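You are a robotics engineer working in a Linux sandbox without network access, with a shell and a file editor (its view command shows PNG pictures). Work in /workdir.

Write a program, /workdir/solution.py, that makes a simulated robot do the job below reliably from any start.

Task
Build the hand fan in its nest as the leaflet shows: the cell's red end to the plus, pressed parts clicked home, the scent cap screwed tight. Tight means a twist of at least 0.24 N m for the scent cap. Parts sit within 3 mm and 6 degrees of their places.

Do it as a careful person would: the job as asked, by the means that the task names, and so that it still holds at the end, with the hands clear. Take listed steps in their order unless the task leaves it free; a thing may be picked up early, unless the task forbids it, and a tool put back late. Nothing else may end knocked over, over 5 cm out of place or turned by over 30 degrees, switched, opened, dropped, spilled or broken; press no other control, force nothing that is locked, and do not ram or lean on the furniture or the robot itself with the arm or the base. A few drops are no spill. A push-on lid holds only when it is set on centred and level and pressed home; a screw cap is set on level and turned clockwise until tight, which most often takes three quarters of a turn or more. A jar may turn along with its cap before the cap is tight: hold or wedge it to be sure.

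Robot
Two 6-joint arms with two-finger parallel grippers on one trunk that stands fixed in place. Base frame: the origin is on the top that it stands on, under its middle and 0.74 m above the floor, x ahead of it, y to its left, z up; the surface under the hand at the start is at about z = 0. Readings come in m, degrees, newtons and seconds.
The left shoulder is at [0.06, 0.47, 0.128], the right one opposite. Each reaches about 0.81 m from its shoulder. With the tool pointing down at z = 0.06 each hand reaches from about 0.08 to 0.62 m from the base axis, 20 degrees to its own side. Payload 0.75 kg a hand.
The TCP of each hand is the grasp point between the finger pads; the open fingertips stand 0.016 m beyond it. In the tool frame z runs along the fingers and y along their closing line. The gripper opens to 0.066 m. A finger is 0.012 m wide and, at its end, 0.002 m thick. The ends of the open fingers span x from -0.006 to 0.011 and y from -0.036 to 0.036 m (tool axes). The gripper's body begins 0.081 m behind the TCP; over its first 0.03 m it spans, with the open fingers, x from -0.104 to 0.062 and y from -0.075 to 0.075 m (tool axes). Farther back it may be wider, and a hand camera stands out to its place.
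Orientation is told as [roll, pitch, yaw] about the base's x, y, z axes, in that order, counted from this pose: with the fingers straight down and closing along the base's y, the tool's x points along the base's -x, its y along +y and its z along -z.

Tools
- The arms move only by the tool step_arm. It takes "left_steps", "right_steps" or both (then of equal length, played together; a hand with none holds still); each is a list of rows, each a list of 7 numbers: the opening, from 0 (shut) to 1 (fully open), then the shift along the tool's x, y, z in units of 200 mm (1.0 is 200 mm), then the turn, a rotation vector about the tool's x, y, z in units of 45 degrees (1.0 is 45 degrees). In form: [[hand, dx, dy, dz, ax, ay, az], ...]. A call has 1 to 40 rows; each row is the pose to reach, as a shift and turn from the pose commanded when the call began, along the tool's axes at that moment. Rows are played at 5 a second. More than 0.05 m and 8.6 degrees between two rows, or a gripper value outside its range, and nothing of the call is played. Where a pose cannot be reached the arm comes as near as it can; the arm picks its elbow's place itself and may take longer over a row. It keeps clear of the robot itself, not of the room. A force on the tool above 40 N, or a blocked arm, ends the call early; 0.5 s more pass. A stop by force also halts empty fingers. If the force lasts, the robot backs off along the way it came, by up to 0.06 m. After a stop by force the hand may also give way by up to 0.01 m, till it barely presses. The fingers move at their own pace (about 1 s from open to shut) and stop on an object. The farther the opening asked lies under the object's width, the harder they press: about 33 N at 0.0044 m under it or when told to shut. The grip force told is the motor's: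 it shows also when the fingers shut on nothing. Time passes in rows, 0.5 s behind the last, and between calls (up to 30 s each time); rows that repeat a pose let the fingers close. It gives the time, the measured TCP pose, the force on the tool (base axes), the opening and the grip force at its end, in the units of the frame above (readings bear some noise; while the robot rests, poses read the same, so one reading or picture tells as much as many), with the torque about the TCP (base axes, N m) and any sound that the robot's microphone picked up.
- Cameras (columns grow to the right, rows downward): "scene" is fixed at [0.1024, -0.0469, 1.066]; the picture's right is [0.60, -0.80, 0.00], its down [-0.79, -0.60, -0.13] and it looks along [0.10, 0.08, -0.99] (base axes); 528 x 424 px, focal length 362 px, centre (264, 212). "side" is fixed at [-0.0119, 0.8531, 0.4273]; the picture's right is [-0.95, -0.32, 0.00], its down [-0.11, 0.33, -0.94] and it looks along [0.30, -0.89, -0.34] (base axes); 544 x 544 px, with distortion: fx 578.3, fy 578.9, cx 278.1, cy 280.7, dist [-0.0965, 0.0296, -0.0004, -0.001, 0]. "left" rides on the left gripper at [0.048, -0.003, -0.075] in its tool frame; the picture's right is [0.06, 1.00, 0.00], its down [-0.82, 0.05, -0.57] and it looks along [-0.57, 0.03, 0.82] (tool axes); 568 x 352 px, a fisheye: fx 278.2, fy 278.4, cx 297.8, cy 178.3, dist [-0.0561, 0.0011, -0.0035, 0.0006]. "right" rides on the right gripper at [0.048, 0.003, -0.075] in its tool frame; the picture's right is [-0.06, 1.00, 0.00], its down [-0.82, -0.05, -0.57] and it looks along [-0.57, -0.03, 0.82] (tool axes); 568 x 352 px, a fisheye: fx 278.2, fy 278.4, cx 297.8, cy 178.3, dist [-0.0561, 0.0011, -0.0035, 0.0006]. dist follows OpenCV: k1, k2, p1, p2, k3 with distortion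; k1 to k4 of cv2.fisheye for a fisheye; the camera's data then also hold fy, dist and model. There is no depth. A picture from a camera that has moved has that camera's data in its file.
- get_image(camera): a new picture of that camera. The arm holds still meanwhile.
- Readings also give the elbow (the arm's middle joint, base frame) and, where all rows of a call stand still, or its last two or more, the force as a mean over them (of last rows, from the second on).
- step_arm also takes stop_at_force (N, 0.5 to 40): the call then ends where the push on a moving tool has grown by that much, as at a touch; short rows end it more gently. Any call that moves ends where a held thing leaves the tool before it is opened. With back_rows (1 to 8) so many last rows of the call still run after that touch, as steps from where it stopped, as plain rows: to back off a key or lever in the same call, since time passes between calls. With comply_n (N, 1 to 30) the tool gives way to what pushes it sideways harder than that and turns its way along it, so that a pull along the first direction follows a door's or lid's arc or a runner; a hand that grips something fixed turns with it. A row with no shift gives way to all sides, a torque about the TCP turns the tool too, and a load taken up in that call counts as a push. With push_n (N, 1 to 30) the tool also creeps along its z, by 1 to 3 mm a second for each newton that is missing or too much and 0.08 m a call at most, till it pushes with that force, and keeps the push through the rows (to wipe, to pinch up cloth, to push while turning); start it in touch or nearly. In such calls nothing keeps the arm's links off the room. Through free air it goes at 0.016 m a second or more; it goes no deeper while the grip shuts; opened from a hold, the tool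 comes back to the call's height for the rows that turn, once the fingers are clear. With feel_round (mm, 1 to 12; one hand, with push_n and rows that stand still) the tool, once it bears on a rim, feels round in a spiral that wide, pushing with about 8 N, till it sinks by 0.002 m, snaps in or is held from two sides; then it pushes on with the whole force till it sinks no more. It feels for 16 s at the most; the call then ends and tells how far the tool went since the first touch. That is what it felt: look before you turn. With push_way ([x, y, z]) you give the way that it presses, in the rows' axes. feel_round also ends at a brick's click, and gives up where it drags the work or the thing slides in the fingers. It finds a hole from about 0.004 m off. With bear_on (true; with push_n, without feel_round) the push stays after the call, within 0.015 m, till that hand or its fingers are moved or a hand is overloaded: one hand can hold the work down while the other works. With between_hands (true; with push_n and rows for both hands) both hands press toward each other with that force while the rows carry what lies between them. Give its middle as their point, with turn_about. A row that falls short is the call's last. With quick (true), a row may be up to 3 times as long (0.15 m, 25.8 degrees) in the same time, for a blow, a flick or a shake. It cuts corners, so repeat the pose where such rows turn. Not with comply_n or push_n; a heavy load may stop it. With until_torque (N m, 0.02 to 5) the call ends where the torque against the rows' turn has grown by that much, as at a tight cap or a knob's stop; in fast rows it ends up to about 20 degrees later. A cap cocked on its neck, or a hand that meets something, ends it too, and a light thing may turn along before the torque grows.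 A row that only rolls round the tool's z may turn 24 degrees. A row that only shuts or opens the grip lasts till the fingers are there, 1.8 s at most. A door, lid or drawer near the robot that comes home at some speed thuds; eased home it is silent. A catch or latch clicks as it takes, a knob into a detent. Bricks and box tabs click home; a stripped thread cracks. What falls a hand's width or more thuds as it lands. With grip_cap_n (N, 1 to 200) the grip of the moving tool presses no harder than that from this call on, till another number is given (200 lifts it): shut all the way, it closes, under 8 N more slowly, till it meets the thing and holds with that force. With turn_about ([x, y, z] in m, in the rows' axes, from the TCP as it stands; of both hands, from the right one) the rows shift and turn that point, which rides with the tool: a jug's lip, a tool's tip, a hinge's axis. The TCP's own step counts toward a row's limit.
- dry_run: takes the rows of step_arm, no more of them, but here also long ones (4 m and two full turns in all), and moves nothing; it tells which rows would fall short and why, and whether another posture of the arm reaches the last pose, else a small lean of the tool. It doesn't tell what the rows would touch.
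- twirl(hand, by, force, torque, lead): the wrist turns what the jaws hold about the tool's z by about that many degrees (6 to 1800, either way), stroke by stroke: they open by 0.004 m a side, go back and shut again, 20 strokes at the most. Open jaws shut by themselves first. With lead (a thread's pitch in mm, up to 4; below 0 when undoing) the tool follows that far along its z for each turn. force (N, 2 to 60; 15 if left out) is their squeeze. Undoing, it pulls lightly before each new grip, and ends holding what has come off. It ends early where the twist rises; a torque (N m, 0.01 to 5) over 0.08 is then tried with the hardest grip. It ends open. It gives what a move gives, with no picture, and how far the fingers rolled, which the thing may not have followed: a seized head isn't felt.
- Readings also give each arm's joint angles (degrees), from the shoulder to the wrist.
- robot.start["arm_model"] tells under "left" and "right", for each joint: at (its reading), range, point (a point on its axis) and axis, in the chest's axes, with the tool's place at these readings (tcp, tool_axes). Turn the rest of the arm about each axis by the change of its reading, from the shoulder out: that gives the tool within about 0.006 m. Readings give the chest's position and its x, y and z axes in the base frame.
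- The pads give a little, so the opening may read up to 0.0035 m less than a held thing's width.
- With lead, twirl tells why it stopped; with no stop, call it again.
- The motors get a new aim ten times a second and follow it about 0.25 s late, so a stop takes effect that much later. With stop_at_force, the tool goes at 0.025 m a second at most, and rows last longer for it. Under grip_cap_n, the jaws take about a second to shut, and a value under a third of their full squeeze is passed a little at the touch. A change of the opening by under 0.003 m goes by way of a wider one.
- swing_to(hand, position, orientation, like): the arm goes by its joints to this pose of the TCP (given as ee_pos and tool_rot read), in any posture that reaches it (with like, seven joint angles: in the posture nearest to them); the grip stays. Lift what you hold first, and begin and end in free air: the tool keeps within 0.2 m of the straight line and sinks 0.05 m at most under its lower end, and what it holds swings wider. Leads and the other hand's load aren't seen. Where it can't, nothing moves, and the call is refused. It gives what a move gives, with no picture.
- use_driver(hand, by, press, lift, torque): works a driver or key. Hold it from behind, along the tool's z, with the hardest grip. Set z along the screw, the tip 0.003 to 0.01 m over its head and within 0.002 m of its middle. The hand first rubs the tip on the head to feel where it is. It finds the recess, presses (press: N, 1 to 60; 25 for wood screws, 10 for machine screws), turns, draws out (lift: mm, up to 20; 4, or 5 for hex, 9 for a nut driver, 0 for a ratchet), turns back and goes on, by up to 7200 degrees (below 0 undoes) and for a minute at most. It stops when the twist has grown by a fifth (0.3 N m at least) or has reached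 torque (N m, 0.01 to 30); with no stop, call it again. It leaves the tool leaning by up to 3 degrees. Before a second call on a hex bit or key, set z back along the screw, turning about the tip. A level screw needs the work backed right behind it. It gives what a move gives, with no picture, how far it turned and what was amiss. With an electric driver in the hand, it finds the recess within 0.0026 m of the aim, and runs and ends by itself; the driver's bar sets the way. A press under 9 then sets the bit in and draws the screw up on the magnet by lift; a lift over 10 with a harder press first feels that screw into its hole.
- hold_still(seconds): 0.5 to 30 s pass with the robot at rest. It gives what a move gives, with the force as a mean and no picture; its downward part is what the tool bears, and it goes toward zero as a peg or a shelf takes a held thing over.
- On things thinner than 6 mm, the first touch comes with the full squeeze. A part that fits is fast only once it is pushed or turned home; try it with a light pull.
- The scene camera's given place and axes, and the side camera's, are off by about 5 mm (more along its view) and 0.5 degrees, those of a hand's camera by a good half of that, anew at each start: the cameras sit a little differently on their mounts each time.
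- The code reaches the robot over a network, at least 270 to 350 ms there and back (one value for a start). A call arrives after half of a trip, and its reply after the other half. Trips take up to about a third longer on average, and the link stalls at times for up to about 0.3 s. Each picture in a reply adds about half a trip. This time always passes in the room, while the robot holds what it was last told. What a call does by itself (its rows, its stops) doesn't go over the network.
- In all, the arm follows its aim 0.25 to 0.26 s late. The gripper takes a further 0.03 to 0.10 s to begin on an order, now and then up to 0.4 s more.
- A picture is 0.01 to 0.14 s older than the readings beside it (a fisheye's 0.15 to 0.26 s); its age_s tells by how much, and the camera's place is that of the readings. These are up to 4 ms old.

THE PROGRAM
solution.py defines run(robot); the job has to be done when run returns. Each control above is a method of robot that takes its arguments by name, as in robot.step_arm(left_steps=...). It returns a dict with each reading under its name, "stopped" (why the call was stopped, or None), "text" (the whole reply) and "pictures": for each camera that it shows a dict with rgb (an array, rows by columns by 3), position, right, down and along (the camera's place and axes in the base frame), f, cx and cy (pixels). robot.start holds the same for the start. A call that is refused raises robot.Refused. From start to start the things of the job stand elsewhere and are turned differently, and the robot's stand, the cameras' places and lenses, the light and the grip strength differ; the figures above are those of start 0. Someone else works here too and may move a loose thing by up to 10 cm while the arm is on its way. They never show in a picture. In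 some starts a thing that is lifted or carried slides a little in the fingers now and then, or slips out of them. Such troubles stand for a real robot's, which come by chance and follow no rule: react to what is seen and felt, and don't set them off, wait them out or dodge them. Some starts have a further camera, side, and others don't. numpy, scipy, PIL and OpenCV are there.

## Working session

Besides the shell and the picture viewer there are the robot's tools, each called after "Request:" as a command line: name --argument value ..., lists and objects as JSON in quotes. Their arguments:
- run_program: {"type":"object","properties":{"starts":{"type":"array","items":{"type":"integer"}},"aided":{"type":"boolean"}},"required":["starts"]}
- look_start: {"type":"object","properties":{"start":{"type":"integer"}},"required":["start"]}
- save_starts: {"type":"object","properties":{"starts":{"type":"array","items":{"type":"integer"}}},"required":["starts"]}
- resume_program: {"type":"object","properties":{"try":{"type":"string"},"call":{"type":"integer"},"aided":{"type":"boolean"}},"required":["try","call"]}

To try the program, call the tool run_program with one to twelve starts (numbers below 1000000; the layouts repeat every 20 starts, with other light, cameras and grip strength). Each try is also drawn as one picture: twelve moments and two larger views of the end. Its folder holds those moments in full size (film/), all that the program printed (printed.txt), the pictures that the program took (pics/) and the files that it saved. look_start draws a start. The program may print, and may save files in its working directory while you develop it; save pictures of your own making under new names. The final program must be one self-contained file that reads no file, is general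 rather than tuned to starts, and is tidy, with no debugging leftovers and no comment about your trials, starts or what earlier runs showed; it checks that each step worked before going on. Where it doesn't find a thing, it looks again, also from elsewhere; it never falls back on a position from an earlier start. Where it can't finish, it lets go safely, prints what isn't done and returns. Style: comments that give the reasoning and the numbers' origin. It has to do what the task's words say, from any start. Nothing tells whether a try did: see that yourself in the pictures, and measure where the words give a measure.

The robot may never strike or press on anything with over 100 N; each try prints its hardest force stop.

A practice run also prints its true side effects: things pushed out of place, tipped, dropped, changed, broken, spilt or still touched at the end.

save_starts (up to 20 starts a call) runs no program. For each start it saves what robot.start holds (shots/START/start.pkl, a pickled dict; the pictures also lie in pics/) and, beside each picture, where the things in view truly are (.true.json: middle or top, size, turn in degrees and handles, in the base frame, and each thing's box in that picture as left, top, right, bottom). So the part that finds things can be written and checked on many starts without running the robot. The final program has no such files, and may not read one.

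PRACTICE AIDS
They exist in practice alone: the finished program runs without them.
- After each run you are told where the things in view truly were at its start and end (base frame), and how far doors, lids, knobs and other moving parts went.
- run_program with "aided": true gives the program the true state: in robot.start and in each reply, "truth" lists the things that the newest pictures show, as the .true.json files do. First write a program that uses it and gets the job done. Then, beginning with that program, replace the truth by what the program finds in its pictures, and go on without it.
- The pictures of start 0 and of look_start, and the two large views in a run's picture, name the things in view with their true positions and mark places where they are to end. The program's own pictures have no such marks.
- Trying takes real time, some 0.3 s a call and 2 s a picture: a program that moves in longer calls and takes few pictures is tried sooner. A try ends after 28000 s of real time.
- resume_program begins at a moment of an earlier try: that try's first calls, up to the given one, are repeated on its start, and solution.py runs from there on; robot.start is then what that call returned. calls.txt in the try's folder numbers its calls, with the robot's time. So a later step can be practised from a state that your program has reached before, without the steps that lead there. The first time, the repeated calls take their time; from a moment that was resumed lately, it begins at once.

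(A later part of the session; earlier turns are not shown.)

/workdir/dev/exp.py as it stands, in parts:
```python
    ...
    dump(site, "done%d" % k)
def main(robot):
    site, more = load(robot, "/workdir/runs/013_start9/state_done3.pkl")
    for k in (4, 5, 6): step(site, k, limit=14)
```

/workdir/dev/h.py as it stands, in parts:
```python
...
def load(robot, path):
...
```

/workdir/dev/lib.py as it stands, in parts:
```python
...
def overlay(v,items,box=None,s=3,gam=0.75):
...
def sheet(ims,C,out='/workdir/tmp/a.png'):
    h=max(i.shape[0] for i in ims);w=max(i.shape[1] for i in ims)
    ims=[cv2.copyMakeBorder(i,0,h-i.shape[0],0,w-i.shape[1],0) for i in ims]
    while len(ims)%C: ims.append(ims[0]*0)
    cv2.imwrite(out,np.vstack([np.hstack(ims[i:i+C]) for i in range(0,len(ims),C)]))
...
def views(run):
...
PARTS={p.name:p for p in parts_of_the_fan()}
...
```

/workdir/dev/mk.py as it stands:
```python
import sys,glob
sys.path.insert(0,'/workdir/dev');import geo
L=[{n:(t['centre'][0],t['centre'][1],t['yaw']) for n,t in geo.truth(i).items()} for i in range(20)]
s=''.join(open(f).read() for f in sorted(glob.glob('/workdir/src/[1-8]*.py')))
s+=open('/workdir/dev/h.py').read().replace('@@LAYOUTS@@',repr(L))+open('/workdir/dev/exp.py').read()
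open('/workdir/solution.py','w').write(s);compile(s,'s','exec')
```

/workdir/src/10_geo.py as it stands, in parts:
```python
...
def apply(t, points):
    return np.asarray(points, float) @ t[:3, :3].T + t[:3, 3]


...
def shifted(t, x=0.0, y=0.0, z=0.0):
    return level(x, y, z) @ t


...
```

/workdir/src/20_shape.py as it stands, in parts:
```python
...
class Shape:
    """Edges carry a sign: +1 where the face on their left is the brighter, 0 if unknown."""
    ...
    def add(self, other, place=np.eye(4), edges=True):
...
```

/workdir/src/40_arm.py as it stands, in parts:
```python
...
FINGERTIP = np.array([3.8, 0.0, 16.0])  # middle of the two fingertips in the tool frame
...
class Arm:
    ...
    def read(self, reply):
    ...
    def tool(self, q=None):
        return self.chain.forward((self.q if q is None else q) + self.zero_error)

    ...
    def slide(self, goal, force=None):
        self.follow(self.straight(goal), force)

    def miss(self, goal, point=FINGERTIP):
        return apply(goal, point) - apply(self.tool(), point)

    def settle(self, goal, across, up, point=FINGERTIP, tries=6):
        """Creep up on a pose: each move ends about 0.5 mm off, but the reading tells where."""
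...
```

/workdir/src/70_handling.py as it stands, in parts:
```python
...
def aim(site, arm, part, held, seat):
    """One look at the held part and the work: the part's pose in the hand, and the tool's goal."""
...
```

Request:
resume_program --try "013_start9" --call 250 --aided true

```text
start 9: the program ran to its end; ended at 529 s after 167 calls; force stops 0; side effects: none; picture: runs/014_start9/film.png
truly, at the start (base frame, m): front shell middle [0.147, 0.288, 0.017], turned -159.0 degrees; power key middle [0.172, 0.159, 0.006], turned 163.0 degrees; speed board middle [0.425, 0.206, 0.014], turned 32.0 degrees; scent pad middle [0.128, -0.226, 0.005], turned 64.0 degrees; motor middle [0.331, 0.216, 0.014], turned -30.0 degrees; five-blade impeller middle [0.189, 0.045, 0.008], turned -148.0 degrees; short cell middle [0.24, -0.129, 0.009], turned 74.0 degrees; handle cover middle [0.33, -0.175, 0.01], turned -93.0 degrees; speed wheel middle [0.132, -0.057, 0.006], turned 111.0 degrees; back grille middle [0.312, -0.291, 0.015], turned 87.0 degrees; scent cap middle [0.169, -0.358, 0.007], turned -110.0 degrees; hand fan leaflet middle [0.489, -0.06, 0.133], turned -90.0 degrees; short cell rest middle [0.22, -0.175, 0.004], turned 0.0 degrees; three-blade propeller middle [0.284, -0.469, 0.01], turned -70.0 degrees
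truly, at the end (base frame, m): front shell middle [0.248, -0.06, 0.027], turned -90.0 degrees; power key middle [0.245, -0.059, 0.028], turned 57.0 degrees; speed board middle [0.244, -0.063, 0.053], turned -92.0 degrees; scent pad middle [0.128, -0.226, 0.005], turned 64.0 degrees; motor middle [0.3, -0.059, 0.03], turned -52.0 degrees; five-blade impeller middle [0.3, -0.059, 0.042], turned -163.0 degrees; short cell middle [0.194, -0.06, 0.037], turned -90.0 degrees; handle cover middle [0.212, -0.06, 0.049], turned -90.0 degrees; speed wheel middle [0.132, -0.057, 0.006], turned 111.0 degrees; back grille middle [0.312, -0.291, 0.015], turned 87.0 degrees; scent cap middle [0.169, -0.358, 0.007], turned -110.0 degrees; short cell rest middle [0.22, -0.175, 0.004], turned 0.0 degrees; hand fan leaflet middle [0.489, -0.06, 0.133], turned -90.0 degrees; three-blade propeller middle [0.284, -0.469, 0.01], turned -70.0 degrees; speed knob middle [0.18, -0.5, 0.007], turned -90.0 degrees
 0.56 0.21]
  learnt [ 0.06 -0.11 -0.1  -0.05 -0.06  0.05  0.04  0.16  0.15 -0.09 -0.01 -0.09]
== checkpoint done5 call 366
## handle cover 0.05571535241938205 right 0.043990135192871094
  v22 r handle cover sup 0.81 n 190 [-2.73 -1.99  1.22 -0.17  0.07  0.34] [0.24 0.13 0.29 0.51 0.37 0.09]
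  v23 r handle cover sup 0.75 n 195 [-0.3  -0.36 -0.35 -0.18  0.14  0.01] [0.19 0.12 0.2  0.5  0.31 0.08]
  miss [0.6  0.03 0.31]
  width 40.9 22.3
  v24 r handle cover held sup 0.56 n 175 [ 1.39 -0.02  0.12 -0.23 -0.72 -0.15] [0.1  0.15 0.14 0.62 0.25 0.09]
  v25 r handle cover held sup 0.25 n 187 [-0.85  0.15  0.42 -0.01 -0.92 -0.06] [0.15 0.2  0.3  0.61 0.46 0.17]
  v26 r work sup 0.86 n 182 [-0.75  0.28  0.48  0.12  0.24  0.  ] [0.39 0.14 0.27 0.32 0.4  0.5 ]
  v27 r handle cover held sup 0.31 n 175 [ 0.46 -0.03 -0.2  -0.04  0.24 -0.08] [0.33 0.2  0.37 0.62 0.49 0.15]
  v28 r work sup 0.85 n 220 [-0.4   0.13  0.51 -0.15  0.14 -0.  ] [0.33 0.12 0.22 0.24 0.34 0.5 ]
  settled True
== checkpoint above6 call 392
    F 0.0 [ 0.   -0.01 11.55] [0.6 0.1 7.5] w 40.9
    F 2.0 [-0.2  -0.24 11.05] [1.2 1.5 7.1] w 40.9
    F 0.0 [-0.29 -0.23 10.65] [0.8 1.6 5.6] w 40.9
    F 2.0 [-0.49 -0.02 10.05] [ 0.3 -0.8  5.9] w 40.9
    F 0.0 [-0.48 -0.06  9.84] [-0.6  0.3  6.3] w 40.9
    F 2.0 [-0.86 -0.04  8.75] [ 0.6 -0.1  5.9] w 40.9
    F 0.0 [-0.81  0.29  8.57] [-3.7 -8.1  1.2] w 40.9
    F 2.0 [-0.38  0.91  8.07] [-1.5 -1.3  6.1] w 40.9
    F 0.0 [-0.35  0.76  7.85] [ 3.   6.9 -0.5] w 40.9
    F 2.0 [-0.45  0.68  7.75] [-1.2  1.   6.6] w 40.9
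    F 4.0 [-0.65  0.51  6.65] [-0.3  1.4  9.9] w 40.9
    F 2.0 [-0.65  0.51  6.55] [-0.3 -1.3 10. ] w 40.9
    F 4.0 [-0.62  0.45  6.54] [ 0.3  4.9 14. ] w 40.9
    F 6.0 [-0.63  0.49  6.65] [-2.4 -0.7 13.6] w 40.9
    F 8.0 [-0.73  0.49  6.55] [-1.6  0.1 17.3] w 40.9
    F 10.0 [-0.72  0.52  6.34] [ 0.6  3.9 19.5] w 40.9
    F 12.0 [-0.72  0.53  6.25] [-0.4  2.1 22.2] w 40.9
    F 14.0 [-0.71  0.53  6.24] [-0.9  0.3 22.7] w 40.9
  v29 r handle cover held sup 0.19 n 176 [-0.98  0.19 -0.03 -0.19 -0.33 -0.85] [0.2  0.21 0.39 0.66 0.6  0.19]
  v30 r work sup 0.59 n 282 [ 0.25  0.7   0.57 -0.07  0.11 -0.25] [0.34 0.12 0.21 0.24 0.26 0.26]
  v31 r work sup 0.55 n 425 [ 0.45  0.63  0.29 -0.34  0.1   0.58] [0.32 0.12 0.24 0.22 0.24 0.07]
  v32 r seated sup 0.58 n 209 [ 2.02  0.03  5.61 -0.02 -5.29 -0.47] [0.12 0.24 0.24 0.84 0.41 0.1 ]
  learnt [ 0.01 -0.01  0.1   0.07 -0.12 -0.07  0.05  0.16  0.14 -0.11  0.01 -0.11]
== checkpoint done6 call 417
```

```bash
cd /workdir; cat runs/014_start9/printed.txt | cut -c1-200
```

```text
## speed board 7.9665617222203045 left 0.30512309074401855
  v0 l speed board sup 0.85 n 206 [ 0.22  2.73  1.35  0.18  0.17 -0.08] [0.07 0.28 0.33 0.3  0.25 0.32]
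  v1 l speed board sup 0.80 n 203 [-0.12 -0.17  0.18 -0.05  0.18  0.09] [0.06 0.25 0.26 0.32 0.25 0.3 ]
  miss [-0.65 -0.4  -0.28]
  width 11.700000000000001 25.4
  v2 l speed board held sup 0.60 n 115 [-0.05  0.33  0.16 -0.   -0.35  0.03] [0.17 0.44 0.33 0.94 0.48 0.9 ]
  v3 l speed board held sup 0.55 n 119 [ 0.05 -0.04 -0.18 -0.02 -0.22  0.15] [0.11 0.34 0.24 0.67 0.32 0.66]
  v4 l work sup 0.65 n 721 [ 1.    0.79  1.08 -0.05 -0.08  0.36] [0.04 0.11 0.09 0.1  0.06 0.06]
  v5 l speed board held sup 0.52 n 119 [ 0.05 -0.09 -0.09  0.   -0.11  0.21] [0.13 0.37 0.25 0.67 0.35 0.69]
  v6 l work sup 0.64 n 608 [0.87 0.75 0.67 0.11 0.05 0.33] [0.05 0.11 0.09 0.11 0.06 0.06]
  settled True
== checkpoint above4 call 285
    F 0.0 [-0.09 -1.22  6.27] [ 1.  -1.2  3.8] w 11.7
    F 0.0 [ 0.46 -0.82  5.71] [ 4.6 -6.3 -1.7] w 11.7
    F 0.0 [ 0.36 -0.73  5.71] [ 5.  -7.1 -1.5] w 11.7
    F 2.0 [ 0.38 -1.43  5.55] [0.9 0.3 7.8] w 11.7
    F 4.0 [ 0.77 -2.2   5.55] [ 0.  -0.1 11.8] w 11.7
    F 6.0 [ 0.89 -3.38  5.58] [-0.2  1.7 12.2] w 11.7
    F 8.0 [ 1.07 -3.85  5.  ] [ 1.1 -0.3 16.2] w 11.8
    F 6.0 [ 0.99 -4.05  4.9 ] [-2.5  4.4 12. ] w 11.7
    F 8.0 [ 1.1  -4.45  4.82] [ 1.   1.7 15.3] w 11.8
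    F 10.0 [ 0.76 -4.35  3.55] [ 0.8  1.3 16.5] w 11.8
    F 8.0 [ 0.78 -4.45  3.45] [ 0.   2.8 15.1] w 11.8
    F 10.0 [ 0.67 -4.69  3.48] [-0.1  2.4 18.7] w 11.8
    F 12.0 [ 0.58 -5.05  3.22] [ 0.5  0.9 20.8] w 11.8
    F 14.0 [ 0.51 -5.04  2.58] [ 1.  -0.8 21.3] w 12.2
  v7 l speed board held sup 0.41 n 119 [-0.   -0.32  0.    0.11 -0.94 -0.88] [0.14 0.38 0.28 0.66 0.43 0.69]
  v8 l work sup 0.65 n 568 [ 1.1  -0.33  0.83  0.1  -0.03  0.21] [0.05 0.11 0.08 0.1  0.05 0.06]
  v9 l work sup 0.74 n 679 [ 1.2  -0.09  1.11 -0.07 -0.31  0.  ] [0.04 0.11 0.09 0.1  0.06 0.06]
  v10 l seated sup 0.59 n 203 [ 0.97 -2.95  4.65 -1.3  -4.25  1.91] [0.07 0.37 0.35 0.57 0.35 0.42]
  learnt [-0.    0.32 -0.23  0.04 -0.11  0.15  0.11  0.14  0.18 -0.14  0.03 -0.14]
== checkpoint done4 call 306
## short cell 4.5027434440894565 right 0.3217036724090576
  v11 r short cell sup 0.95 n 165 [ 1.27  2.14  1.93  0.01 -0.38  0.07] [0.12 0.12 0.32 0.7  0.43 0.19]
  v12 r short cell sup 0.87 n 165 [ 0.42 -0.    0.61 -0.   -0.61 -0.16] [0.11 0.12 0.28 0.7  0.39 0.18]
  miss [-0.66 -0.89 -1.88]
  width 16.8 22.8
  v13 r short cell held sup 0.74 n 133 [ 0.09  0.04  2.37 -0.01 -0.22 -0.43] [0.11 0.17 0.3  0.99 0.38 0.19]
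  v14 r short cell held sup 0.79 n 135 [-0.24 -0.06 -0.35  0.01  0.58  0.34] [0.09 0.15 0.24 0.69 0.34 0.27]
  v15 r work sup 0.50 n 261 [ 1.61  0.49  0.88 -0.26  0.25  0.17] [0.18 0.35 0.63 0.39 0.35 0.18]
  v16 r short cell held sup 0.83 n 134 [-0.05  0.06  0.29 -0.01  0.32 -0.31] [0.09 0.13 0.23 0.69 0.34 0.2 ]
  v17 r work sup 0.54 n 268 [ 1.46  0.48  0.94 -0.12  0.15  0.13] [0.16 0.33 0.59 0.38 0.31 0.17]
  settled True
== checkpoint above5 call 336
    F 0.0 [ 0.16  0.2  12.01] [1.1 0.7 2.7] w 16.8
    F 0.0 [ 0.06  0.21 11.91] [1.3 0.3 3. ] w 16.8
    F 2.0 [-0.45 -0.23 10.02] [1.1 1.5 3.5] w 16.8
    F 0.0 [-0.46 -0.35  9.82] [0.9 0.  3.5] w 16.8
    F 2.0 [-0.88 -1.35  7.72] [0.8 0.4 3.3] w 16.8
    F 0.0 [-0.34  0.    7.43] [-2.2 -8.6 -0.1] w 16.8
    F 2.0 [-0.04  0.32  6.02] [1.2 4.2 5.6] w 16.8
    F 0.0 [-0.04  0.33  5.93] [-1.1 -0.3  4.5] w 16.8
    F 2.0 [-0.04  0.33  5.73] [0.3 2.4 7. ] w 16.8
    F 4.0 [0.27 0.34 4.85] [-0.5 -1.2  8.4] w 16.8
    F 2.0 [0.27 0.44 4.64] [-0.1  1.4  7.9] w 16.8
    F 4.0 [-0.03  0.33  3.65] [0.3 0.3 8.3] w 16.8
    F 2.0 [-0.03  0.23  3.45] [-0.9  2.1  6. ] w 16.8
    F 4.0 [0.17 0.44 2.45] [-0.6 -1.2  5.4] w 16.8
    F 2.0 [0.17 0.44 2.35] [ 0.1 -1.5  6.9] w 16.8
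   [352] step_arm None ['heard: snap']
    F 4.0 [0.07 0.01 0.36] [-1.4 -1.1  6.5] w 16.8
    F 2.0 [0.07 0.01 0.26] [0.4 1.5 7.8] w 16.8
    F 4.0 [0.07 0.01 0.05] [ 0.6 -1.6  8.2] w 16.8
    F 6.0 [ 0.07  0.1  -0.04] [ 0.1  0.  12. ] w 16.8
    F 8.0 [ 0.07  0.1  -0.14] [-1.1 -3.  13.8] w 16.8
    F 10.0 [ 0.08  0.1  -0.14] [-1.  -2.7 15.9] w 16.8
    F 12.0 [ 0.27  0.32 -0.53] [ 0.5  1.5 20.5] w 16.8
    F 14.0 [ 0.28  0.32 -0.63] [-0.8 -0.1 21.9] w 16.8
  v18 r short cell held sup 0.81 n 134 [-0.13 -0.06  0.24  0.01  0.22 -0.32] [0.09 0.13 0.25 0.69 0.34 0.18]
  v19 r work sup 0.57 n 269 [ 1.3   0.61  1.4   0.03 -0.03  0.01] [0.11 0.28 0.53 0.38 0.26 0.14]
  v20 r work sup 0.57 n 382 [ 1.2   0.2   1.06 -0.31  0.1   0.09] [0.14 0.25 0.62 0.32 0.29 0.1 ]
  v21 r seated sup 0.89 n 159 [ 0.58 -0.05  0.32  0.01 -0.11 -0.61] [0.16 0.3  0.41 1.91 0.56 0.21]
  learnt [ 0.06 -0.11 -0.1  -0.05 -0.06  0.05  0.04  0.16  0.15 -0.09 -0.01 -0.09]
== checkpoint done5 call 366
## handle cover 0.05571535241938205 right 0.043990135192871094
  v22 r handle cover sup 0.81 n 190 [-2.73 -1.99  1.22 -0.17  0.07  0.34] [0.24 0.13 0.29 0.51 0.37 0.09]
  v23 r handle cover sup 0.75 n 195 [-0.3  -0.36 -0.35 -0.18  0.14  0.01] [0.19 0.12 0.2  0.5  0.31 0.08]
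  miss [0.6  0.03 0.31]
  width 40.9 22.3
  v24 r handle cover held sup 0.56 n 175 [ 1.39 -0.02  0.12 -0.23 -0.72 -0.15] [0.1  0.15 0.14 0.62 0.25 0.09]
  v25 r handle cover held sup 0.25 n 187 [-0.85  0.15  0.42 -0.01 -0.92 -0.06] [0.15 0.2  0.3  0.61 0.46 0.17]
  v26 r work sup 0.86 n 182 [-0.75  0.28  0.48  0.12  0.24  0.  ] [0.39 0.14 0.27 0.32 0.4  0.5 ]
  v27 r handle cover held sup 0.31 n 175 [ 0.46 -0.03 -0.2  -0.04  0.24 -0.08] [0.33 0.2  0.37 0.62 0.49 0.15]
  v28 r work sup 0.85 n 220 [-0.4   0.13  0.51 -0.15  0.14 -0.  ] [0.33 0.12 0.22 0.24 0.34 0.5 ]
  settled True
== checkpoint above6 call 392
    F 0.0 [ 0.   -0.01 11.55] [0.6 0.1 7.5] w 40.9
    F 2.0 [-0.2  -0.24 11.05] [1.2 1.5 7.1] w 40.9
    F 0.0 [-0.29 -0.23 10.65] [0.8 1.6 5.6] w 40.9
    F 2.0 [-0.49 -0.02 10.05] [ 0.3 -0.8  5.9] w 40.9
    F 0.0 [-0.48 -0.06  9.84] [-0.6  0.3  6.3] w 40.9
    F 2.0 [-0.86 -0.04  8.75] [ 0.6 -0.1  5.9] w 40.9
    F 0.0 [-0.81  0.29  8.57] [-3.7 -8.1  1.2] w 40.9
    F 2.0 [-0.38  0.91  8.07] [-1.5 -1.3  6.1] w 40.9
    F 0.0 [-0.35  0.76  7.85] [ 3.   6.9 -0.5] w 40.9
    F 2.0 [-0.45  0.68  7.75] [-1.2  1.   6.6] w 40.9
    F 4.0 [-0.65  0.51  6.65] [-0.3  1.4  9.9] w 40.9
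    F 2.0 [-0.65  0.51  6.55] [-0.3 -1.3 10. ] w 40.9
    F 4.0 [-0.62  0.45  6.54] [ 0.3  4.9 14. ] w 40.9
    F 6.0 [-0.63  0.49  6.65] [-2.4 -0.7 13.6] w 40.9
    F 8.0 [-0.73  0.49  6.55] [-1.6  0.1 17.3] w 40.9
    F 10.0 [-0.72  0.52  6.34] [ 0.6  3.9 19.5] w 40.9
    F 12.0 [-0.72  0.53  6.25] [-0.4  2.1 22.2] w 40.9
    F 14.0 [-0.71  0.53  6.24] [-0.9  0.3 22.7] w 40.9
  v29 r handle cover held sup 0.19 n 176 [-0.98  0.19 -0.03 -0.19 -0.33 -0.85] [0.2  0.21 0.39 0.66 0.6  0.19]
  v30 r work sup 0.59 n 282 [ 0.25  0.7   0.57 -0.07  0.11 -0.25] [0.34 0.12 0.21 0.24 0.26 0.26]
  v31 r work sup 0.55 n 425 [ 0.45  0.63  0.29 -0.34  0.1   0.58] [0.32 0.12 0.24 0.22 0.24 0.07]
  v32 r seated sup 0.58 n 209 [ 2.02  0.03  5.61 -0.02 -5.29 -0.47] [0.12 0.24 0.24 0.84 0.41 0.1 ]
  learnt [ 0.01 -0.01  0.1   0.07 -0.12 -0.07  0.05  0.16  0.14 -0.11  0.01 -0.11]
== checkpoint done6 call 417
```

```bash
cd /workdir; cat > tmp/v1.py <<'E'
exec(open('dev/lib.py').read())
V=views('014');P=list(PARTS.values())
def work(n):
    s=Shape()
    for p in P[:n]: s.add(p.shape,p.seat,edges=p.looks<=1)
    return s
ims=[overlay(V[1],[(P[4].shape,V[1].place)],None,500),
 overlay(V[5],[(P[4].shape,V[5].place),(work(4),V[6].place,[(P[4].shape,V[5].place)])],((295,150),110),500),
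 overlay(V[5],[],((295,150),110),500),
 overlay(V[10],[],((295,120),110),500),
 overlay(V[16],[(P[5].shape,V[16].place),(work(5),V[17].place,[(P[5].shape,V[16].place)])],((295,170),200),500),
 overlay(V[27],[(P[6].shape,V[27].place),(work(6),V[28].place,[(P[6].shape,V[27].place)])],((295,170),200),500)]
sheet(ims,3)
E
python3 tmp/v1.py
```

```text
(no output)
```

View /workdir/tmp/a.png

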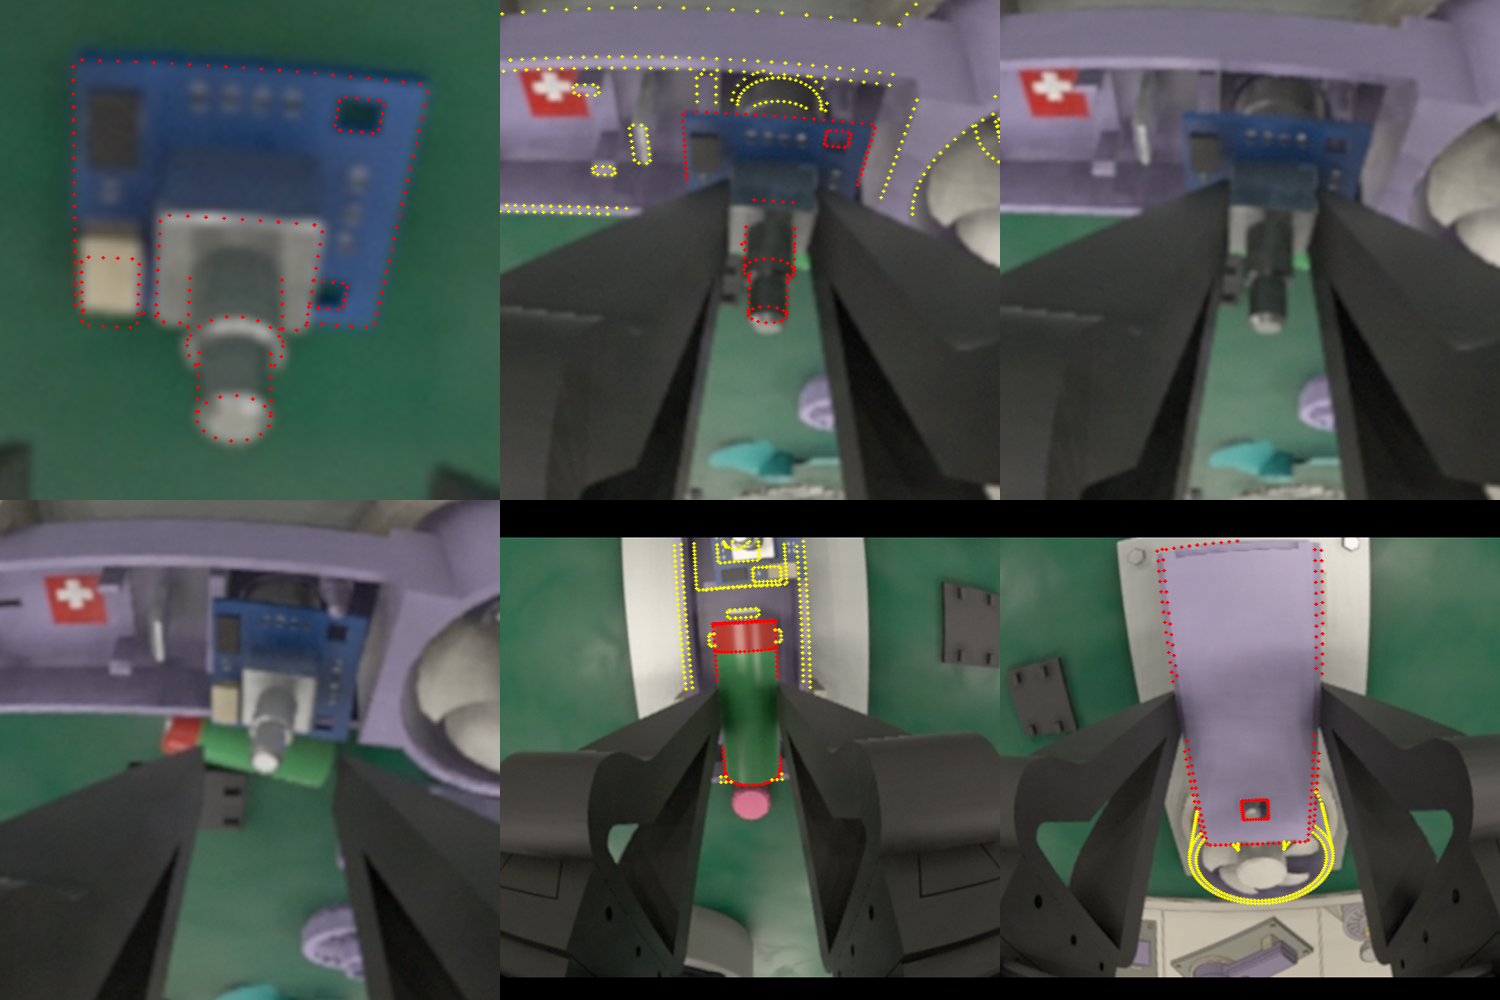

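```bash
cd /workdir; python3 - <<'E'
s=open('dev/exp.py').read()
s=s[:s.index('def main')]+'''def main(robot):
    site, more = load(robot, "/workdir/runs/014_start9/state_above4.pkl")
    arm = site.arms[0]; goal, held = more["goal"], more["held"]; part = site.parts[4]
    for i, (dx, dy) in enumerate([(x, y) for y in (1.6, 0.8, 0, -0.8) for x in (0, -0.9, 0.9, 0)]):
        g = shifted(goal, dx, dy)
        arm.slide(shifted(g, z=8.5))
        ok = arm.settle(shifted(g, z=7.2), 0.45, 0.7, tries=8)
        out = [-arm.miss(goal)]
        for F in (2, 4, 6):
            arm.slide(arm.tool(), F); out.append(-arm.miss(goal))
            if out[-1][2] < 3.8: break
        print(dx, dy, ok, *out, "IN" if out[-1][2] < 3.8 else "")
        arm.slide(shifted(arm.tool(), z=8.5 - out[-1][2]), 0)
        if arm.heard[-1:] == ["snap"] and len(arm.heard) > 1: break
        if i % 4 == 3:
            h, g2 = aim(site, arm, part, held, part.seat); print("  regoal", apply(g2, FINGERTIP) - apply(goal, FINGERTIP))
'''
open('dev/exp.py','w').write(s)
E
python3 dev/mk.py
```

```text
(no output)
```

Request:
resume_program --try "014_start9" --call 285 --aided true

```text
start 9: the program ran to its end; ended at 546 s after 175 calls; force stops 0; side effects: hf board is still touched; picture: runs/015_start9/film.png
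truly, at the start (base frame, m): front shell middle [0.147, 0.288, 0.017], turned -159.0 degrees; power key middle [0.172, 0.159, 0.006], turned 163.0 degrees; speed board middle [0.425, 0.206, 0.014], turned 32.0 degrees; scent pad middle [0.128, -0.226, 0.005], turned 64.0 degrees; motor middle [0.331, 0.216, 0.014], turned -30.0 degrees; five-blade impeller middle [0.189, 0.045, 0.008], turned -148.0 degrees; short cell middle [0.24, -0.129, 0.009], turned 74.0 degrees; handle cover middle [0.33, -0.175, 0.01], turned -93.0 degrees; speed wheel middle [0.132, -0.057, 0.006], turned 111.0 degrees; back grille middle [0.312, -0.291, 0.015], turned 87.0 degrees; scent cap middle [0.169, -0.358, 0.007], turned -110.0 degrees; hand fan leaflet middle [0.489, -0.06, 0.133], turned -90.0 degrees; short cell rest middle [0.22, -0.175, 0.004], turned 0.0 degrees; three-blade propeller middle [0.284, -0.469, 0.01], turned -70.0 degrees
truly, at the end (base frame, m): front shell middle [0.247, -0.06, 0.027], turned -90.0 degrees; power key middle [0.244, -0.059, 0.028], turned 57.0 degrees; speed board middle [0.244, -0.059, 0.059], turned -90.0 degrees; scent pad middle [0.128, -0.226, 0.005], turned 64.0 degrees; motor middle [0.3, -0.059, 0.03], turned -52.0 degrees; five-blade impeller middle [0.299, -0.059, 0.042], turned -163.0 degrees; short cell middle [0.24, -0.129, 0.009], turned 74.0 degrees; handle cover middle [0.33, -0.175, 0.01], turned -93.0 degrees; speed wheel middle [0.132, -0.057, 0.006], turned 111.0 degrees; back grille middle [0.312, -0.291, 0.015], turned 87.0 degrees; scent cap middle [0.169, -0.358, 0.007], turned -110.0 degrees; short cell rest middle [0.22, -0.175, 0.004], turned 0.0 degrees; three-blade propeller middle [0.284, -0.469, 0.01],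 turned -70.0 degrees; speed knob middle [0.18, -0.5, 0.007], turned -90.0 degrees; hand fan leaflet middle [0.489, -0.06, 0.133], turned -90.0 degrees; battery lid middle [0.175, -0.585, 0.009], turned -88.0 degrees
0 1.6 False [-0.14  1.97  6.63] [-0.59  1.23  8.06] [0.2  0.95 8.21] [-0.03  1.46  7.71] 
-0.9 1.6 True [-0.67  1.96  6.87] [-1.56  2.25  5.  ] [-1.57  2.73  2.78] IN
0.9 1.6 True [1.23 1.88 7.49] [0.2  0.86 8.18] [0.49 2.15 7.23] [0.11 3.46 4.9 ] 
0 1.6 False [0.43 1.25 7.45] [0.61 1.96 5.2 ] [0.55 1.52 5.19] [0.46 1.23 5.3 ] 
  v0 l speed board held sup 0.56 n 119 [ 0.02 -0.7   0.3   0.25 -0.11 -0.17] [0.12 0.35 0.26 0.66 0.32 0.64]
  v1 l work sup 0.67 n 633 [-0.28  0.92  1.01 -0.03 -0.16  0.45] [0.04 0.1  0.09 0.1  0.06 0.06]
  regoal [-1.28  0.86 -0.16]
0 0.8 True [0.3  1.03 6.76] [-0.6   0.93  5.93] [-0.78  2.72  3.47] IN
-0.9 0.8 True [-1.12  0.55  7.01] [-0.64 -0.39  6.33] [-0.8   0.27  5.12] [-0.47 -0.05  5.11] 
0.9 0.8 False [0.68 0.75 6.63] [1.42 2.37 4.94] [1.38 2.49 5.01] [1.25 2.76 5.03] 
0 0.8 True [0.2  0.74 7.7 ] [-0.26  0.38  8.24] [-0.43  1.69  7.7 ] [-0.56  1.89  7.61] 
  v2 l speed board held sup 0.55 n 119 [ 0.03 -0.72  0.27  0.24 -0.14 -0.21] [0.12 0.36 0.26 0.66 0.33 0.65]
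  v3 l work sup 0.68 n 619 [ 0.06  0.85  0.76  0.06 -0.1   0.38] [0.05 0.11 0.09 0.11 0.06 0.06]
  regoal [-0.92  0.83 -0.32]
0 0 False [-0.53  0.76  6.51] [-0.53  0.55  5.34] [-0.52  0.42  5.34] [-0.39  0.24  5.33] 
-0.9 0 True [-1.13 -0.34  7.54] [-0.08 -0.03  8.41] [-0.31 -0.39  8.84] [-0.23  0.71  7.89] 
0.9 0 False [0.82 0.94 7.7 ] [-0.64  2.96  2.6 ] IN
0 0 False [-0.75 -1.16  8.18] [0.88 0.6  5.2 ] [0.63 0.15 5.26] [0.63 0.14 5.25] 
  v4 l speed board held sup 0.54 n 119 [ 0.08 -0.88  0.13  0.22 -0.18 -0.27] [0.12 0.37 0.26 0.67 0.33 0.67]
  v5 l work sup 0.68 n 636 [ 0.12  0.6   0.86  0.04 -0.12  0.32] [0.04 0.1  0.09 0.1  0.06 0.06]
  regoal [-0.91  0.81 -0.1 ]
0 -0.8 True [-0.28 -0.81  6.77] [-0.84 -0.45  5.25] [-0.84 -0.62  5.22] [-0.87 -0.72  5.23] 
-0.9 -0.8 False [-1.37 -1.6   8.14] [-0.3  -0.49  7.15] [-1.11  1.41  5.32] [-1.88  1.99  4.83] 
0.9 -0.8 True [ 0.63 -0.52  7.7 ] [-1.12  0.81  6.03] [-1.12  0.97  5.34] [-2.33  1.67  4.67] 
0 -0.8 True [ 0.07 -1.05  7.61] [-0.51  0.81  5.77] [-1.38  2.13  3.68] IN
  v6 l speed board held sup 0.56 n 119 [ 0.08 -0.86  0.15  0.25 -0.18 -0.11] [0.12 0.37 0.26 0.66 0.33 0.66]
  v7 l work sup 0.67 n 589 [-0.24  0.98  0.73  0.09 -0.01  0.41] [0.05 0.11 0.09 0.11 0.06 0.06]
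  regoal [-1.22  1.04 -0.15]
```

```bash
cd /workdir; cat runs/015_start9/printed.txt | cut -c1-200
```

```text
0 1.6 False [-0.14  1.97  6.63] [-0.59  1.23  8.06] [0.2  0.95 8.21] [-0.03  1.46  7.71] 
-0.9 1.6 True [-0.67  1.96  6.87] [-1.56  2.25  5.  ] [-1.57  2.73  2.78] IN
0.9 1.6 True [1.23 1.88 7.49] [0.2  0.86 8.18] [0.49 2.15 7.23] [0.11 3.46 4.9 ] 
0 1.6 False [0.43 1.25 7.45] [0.61 1.96 5.2 ] [0.55 1.52 5.19] [0.46 1.23 5.3 ] 
  v0 l speed board held sup 0.56 n 119 [ 0.02 -0.7   0.3   0.25 -0.11 -0.17] [0.12 0.35 0.26 0.66 0.32 0.64]
  v1 l work sup 0.67 n 633 [-0.28  0.92  1.01 -0.03 -0.16  0.45] [0.04 0.1  0.09 0.1  0.06 0.06]
  regoal [-1.28  0.86 -0.16]
0 0.8 True [0.3  1.03 6.76] [-0.6   0.93  5.93] [-0.78  2.72  3.47] IN
-0.9 0.8 True [-1.12  0.55  7.01] [-0.64 -0.39  6.33] [-0.8   0.27  5.12] [-0.47 -0.05  5.11] 
0.9 0.8 False [0.68 0.75 6.63] [1.42 2.37 4.94] [1.38 2.49 5.01] [1.25 2.76 5.03] 
0 0.8 True [0.2  0.74 7.7 ] [-0.26  0.38  8.24] [-0.43  1.69  7.7 ] [-0.56  1.89  7.61] 
  v2 l speed board held sup 0.55 n 119 [ 0.03 -0.72  0.27  0.24 -0.14 -0.21] [0.12 0.36 0.26 0.66 0.33 0.65]
  v3 l work sup 0.68 n 619 [ 0.06  0.85  0.76  0.06 -0.1   0.38] [0.05 0.11 0.09 0.11 0.06 0.06]
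  regoal [-0.92  0.83 -0.32]
0 0 False [-0.53  0.76  6.51] [-0.53  0.55  5.34] [-0.52  0.42  5.34] [-0.39  0.24  5.33] 
-0.9 0 True [-1.13 -0.34  7.54] [-0.08 -0.03  8.41] [-0.31 -0.39  8.84] [-0.23  0.71  7.89] 
0.9 0 False [0.82 0.94 7.7 ] [-0.64  2.96  2.6 ] IN
0 0 False [-0.75 -1.16  8.18] [0.88 0.6  5.2 ] [0.63 0.15 5.26] [0.63 0.14 5.25] 
  v4 l speed board held sup 0.54 n 119 [ 0.08 -0.88  0.13  0.22 -0.18 -0.27] [0.12 0.37 0.26 0.67 0.33 0.67]
  v5 l work sup 0.68 n 636 [ 0.12  0.6   0.86  0.04 -0.12  0.32] [0.04 0.1  0.09 0.1  0.06 0.06]
  regoal [-0.91  0.81 -0.1 ]
0 -0.8 True [-0.28 -0.81  6.77] [-0.84 -0.45  5.25] [-0.84 -0.62  5.22] [-0.87 -0.72  5.23] 
-0.9 -0.8 False [-1.37 -1.6   8.14] [-0.3  -0.49  7.15] [-1.11  1.41  5.32] [-1.88  1.99  4.83] 
0.9 -0.8 True [ 0.63 -0.52  7.7 ] [-1.12  0.81  6.03] [-1.12  0.97  5.34] [-2.33  1.67  4.67] 
0 -0.8 True [ 0.07 -1.05  7.61] [-0.51  0.81  5.77] [-1.38  2.13  3.68] IN
  v6 l speed board held sup 0.56 n 119 [ 0.08 -0.86  0.15  0.25 -0.18 -0.11] [0.12 0.37 0.26 0.66 0.33 0.66]
  v7 l work sup 0.67 n 589 [-0.24  0.98  0.73  0.09 -0.01  0.41] [0.05 0.11 0.09 0.11 0.06 0.06]
  regoal [-1.22  1.04 -0.15]
```

```bash
cd /workdir && ls -la . src dev runs | head -100 && wc -l src/*.py dev/*.py
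```

```text
.:
total 108
drwxr-xr-x  9 agent agent  4096 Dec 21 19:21 .
drwxr-xr-x 22 root  root   4096 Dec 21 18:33 ..
drwxr-xr-x  2 agent agent  4096 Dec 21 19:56 dev
drwxr-xr-x  2 agent agent  4096 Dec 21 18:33 pics
drwxr-xr-x 16 agent agent  4096 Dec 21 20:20 runs
drwxr-xr-x 22 agent agent  4096 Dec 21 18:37 shots
-rw-r--r--  1 agent agent 73438 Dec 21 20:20 solution.py
drwxr-xr-x  2 agent agent  4096 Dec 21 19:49 src
drwxr-xr-x  3 agent agent  4096 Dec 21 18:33 start0
drwxr-xr-x  2 agent agent  4096 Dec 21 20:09 tmp

dev:
total 52
drwxr-xr-x 2 agent agent 4096 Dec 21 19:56 .
drwxr-xr-x 9 agent agent 4096 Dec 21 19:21 ..
-rw-r--r-- 1 agent agent  914 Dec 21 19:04 arm0.py
-rw-r--r-- 1 agent agent 7786 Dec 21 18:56 edge.py
-rw-r--r-- 1 agent agent 2553 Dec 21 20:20 exp.py
-rw-r--r-- 1 agent agent 1746 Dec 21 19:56 exp_steps.py
-rw-r--r-- 1 agent agent 3722 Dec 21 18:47 geo.py
-rw-r--r-- 1 agent agent 4429 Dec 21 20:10 h.py
-rw-r--r-- 1 agent agent 5525 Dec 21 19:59 lib.py
-rw-r--r-- 1 agent agent  406 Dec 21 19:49 mk.py

runs:
total 64
drwxr-xr-x 16 agent agent 4096 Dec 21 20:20 .
drwxr-xr-x  9 agent agent 4096 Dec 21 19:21 ..
drwxr-xr-x  4 agent agent 4096 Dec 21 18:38 002_start0
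drwxr-xr-x  4 agent agent 4096 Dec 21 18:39 003_start0
drwxr-xr-x  4 agent agent 4096 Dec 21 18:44 004_start0
drwxr-xr-x  4 agent agent 4096 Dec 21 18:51 005_start9
drwxr-xr-x  4 agent agent 4096 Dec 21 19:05 006_start9
drwxr-xr-x  4 agent agent 4096 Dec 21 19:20 007_start9
drwxr-xr-x  4 agent agent 4096 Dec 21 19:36 008_start9
drwxr-xr-x  4 agent agent 4096 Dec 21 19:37 009_start4
drwxr-xr-x  4 agent agent 4096 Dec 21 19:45 010_start4
drwxr-xr-x  4 agent agent 4096 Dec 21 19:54 011_start9
drwxr-xr-x  4 agent agent 4096 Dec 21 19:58 012_start4
drwxr-xr-x  4 agent agent 4096 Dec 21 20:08 013_start9
drwxr-xr-x  4 agent agent 4096 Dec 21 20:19 014_start9
drwxr-xr-x  4 agent agent 4096 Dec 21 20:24 015_start9

src:
total 76
drwxr-xr-x 2 agent agent  4096 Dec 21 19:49 .
drwxr-xr-x 9 agent agent  4096 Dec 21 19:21 ..
-rw-r--r-- 1 agent agent  2329 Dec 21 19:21 10_geo.py
-rw-r--r-- 1 agent agent  6480 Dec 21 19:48 20_shape.py
-rw-r--r-- 1 agent agent  5238 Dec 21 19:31 25_parts.py
-rw-r--r-- 1 agent agent  2510 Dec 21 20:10 27_catalogue.py
-rw-r--r-- 1 agent agent  8103 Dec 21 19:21 30_vision.py
-rw-r--r-- 1 agent agent 12829 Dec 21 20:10 40_arm.py
-rw-r--r-- 1 agent agent  3879 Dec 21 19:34 50_hand.py
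-rw-r--r-- 1 agent agent  7024 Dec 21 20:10 60_site.py
-rw-r--r-- 1 agent agent  6150 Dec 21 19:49 70_handling.py
   91 src/10_geo.py
  127 src/20_shape.py
  105 src/25_parts.py
   46 src/27_catalogue.py
  150 src/30_vision.py
  261 src/40_arm.py
   85 src/50_hand.py
  150 src/60_site.py
  131 src/70_handling.py
   15 dev/arm0.py
  131 dev/edge.py
   42 dev/exp.py
   29 dev/exp_steps.py
   77 dev/geo.py
   71 dev/h.py
   87 dev/lib.py
    6 dev/mk.py
 1604 total
```

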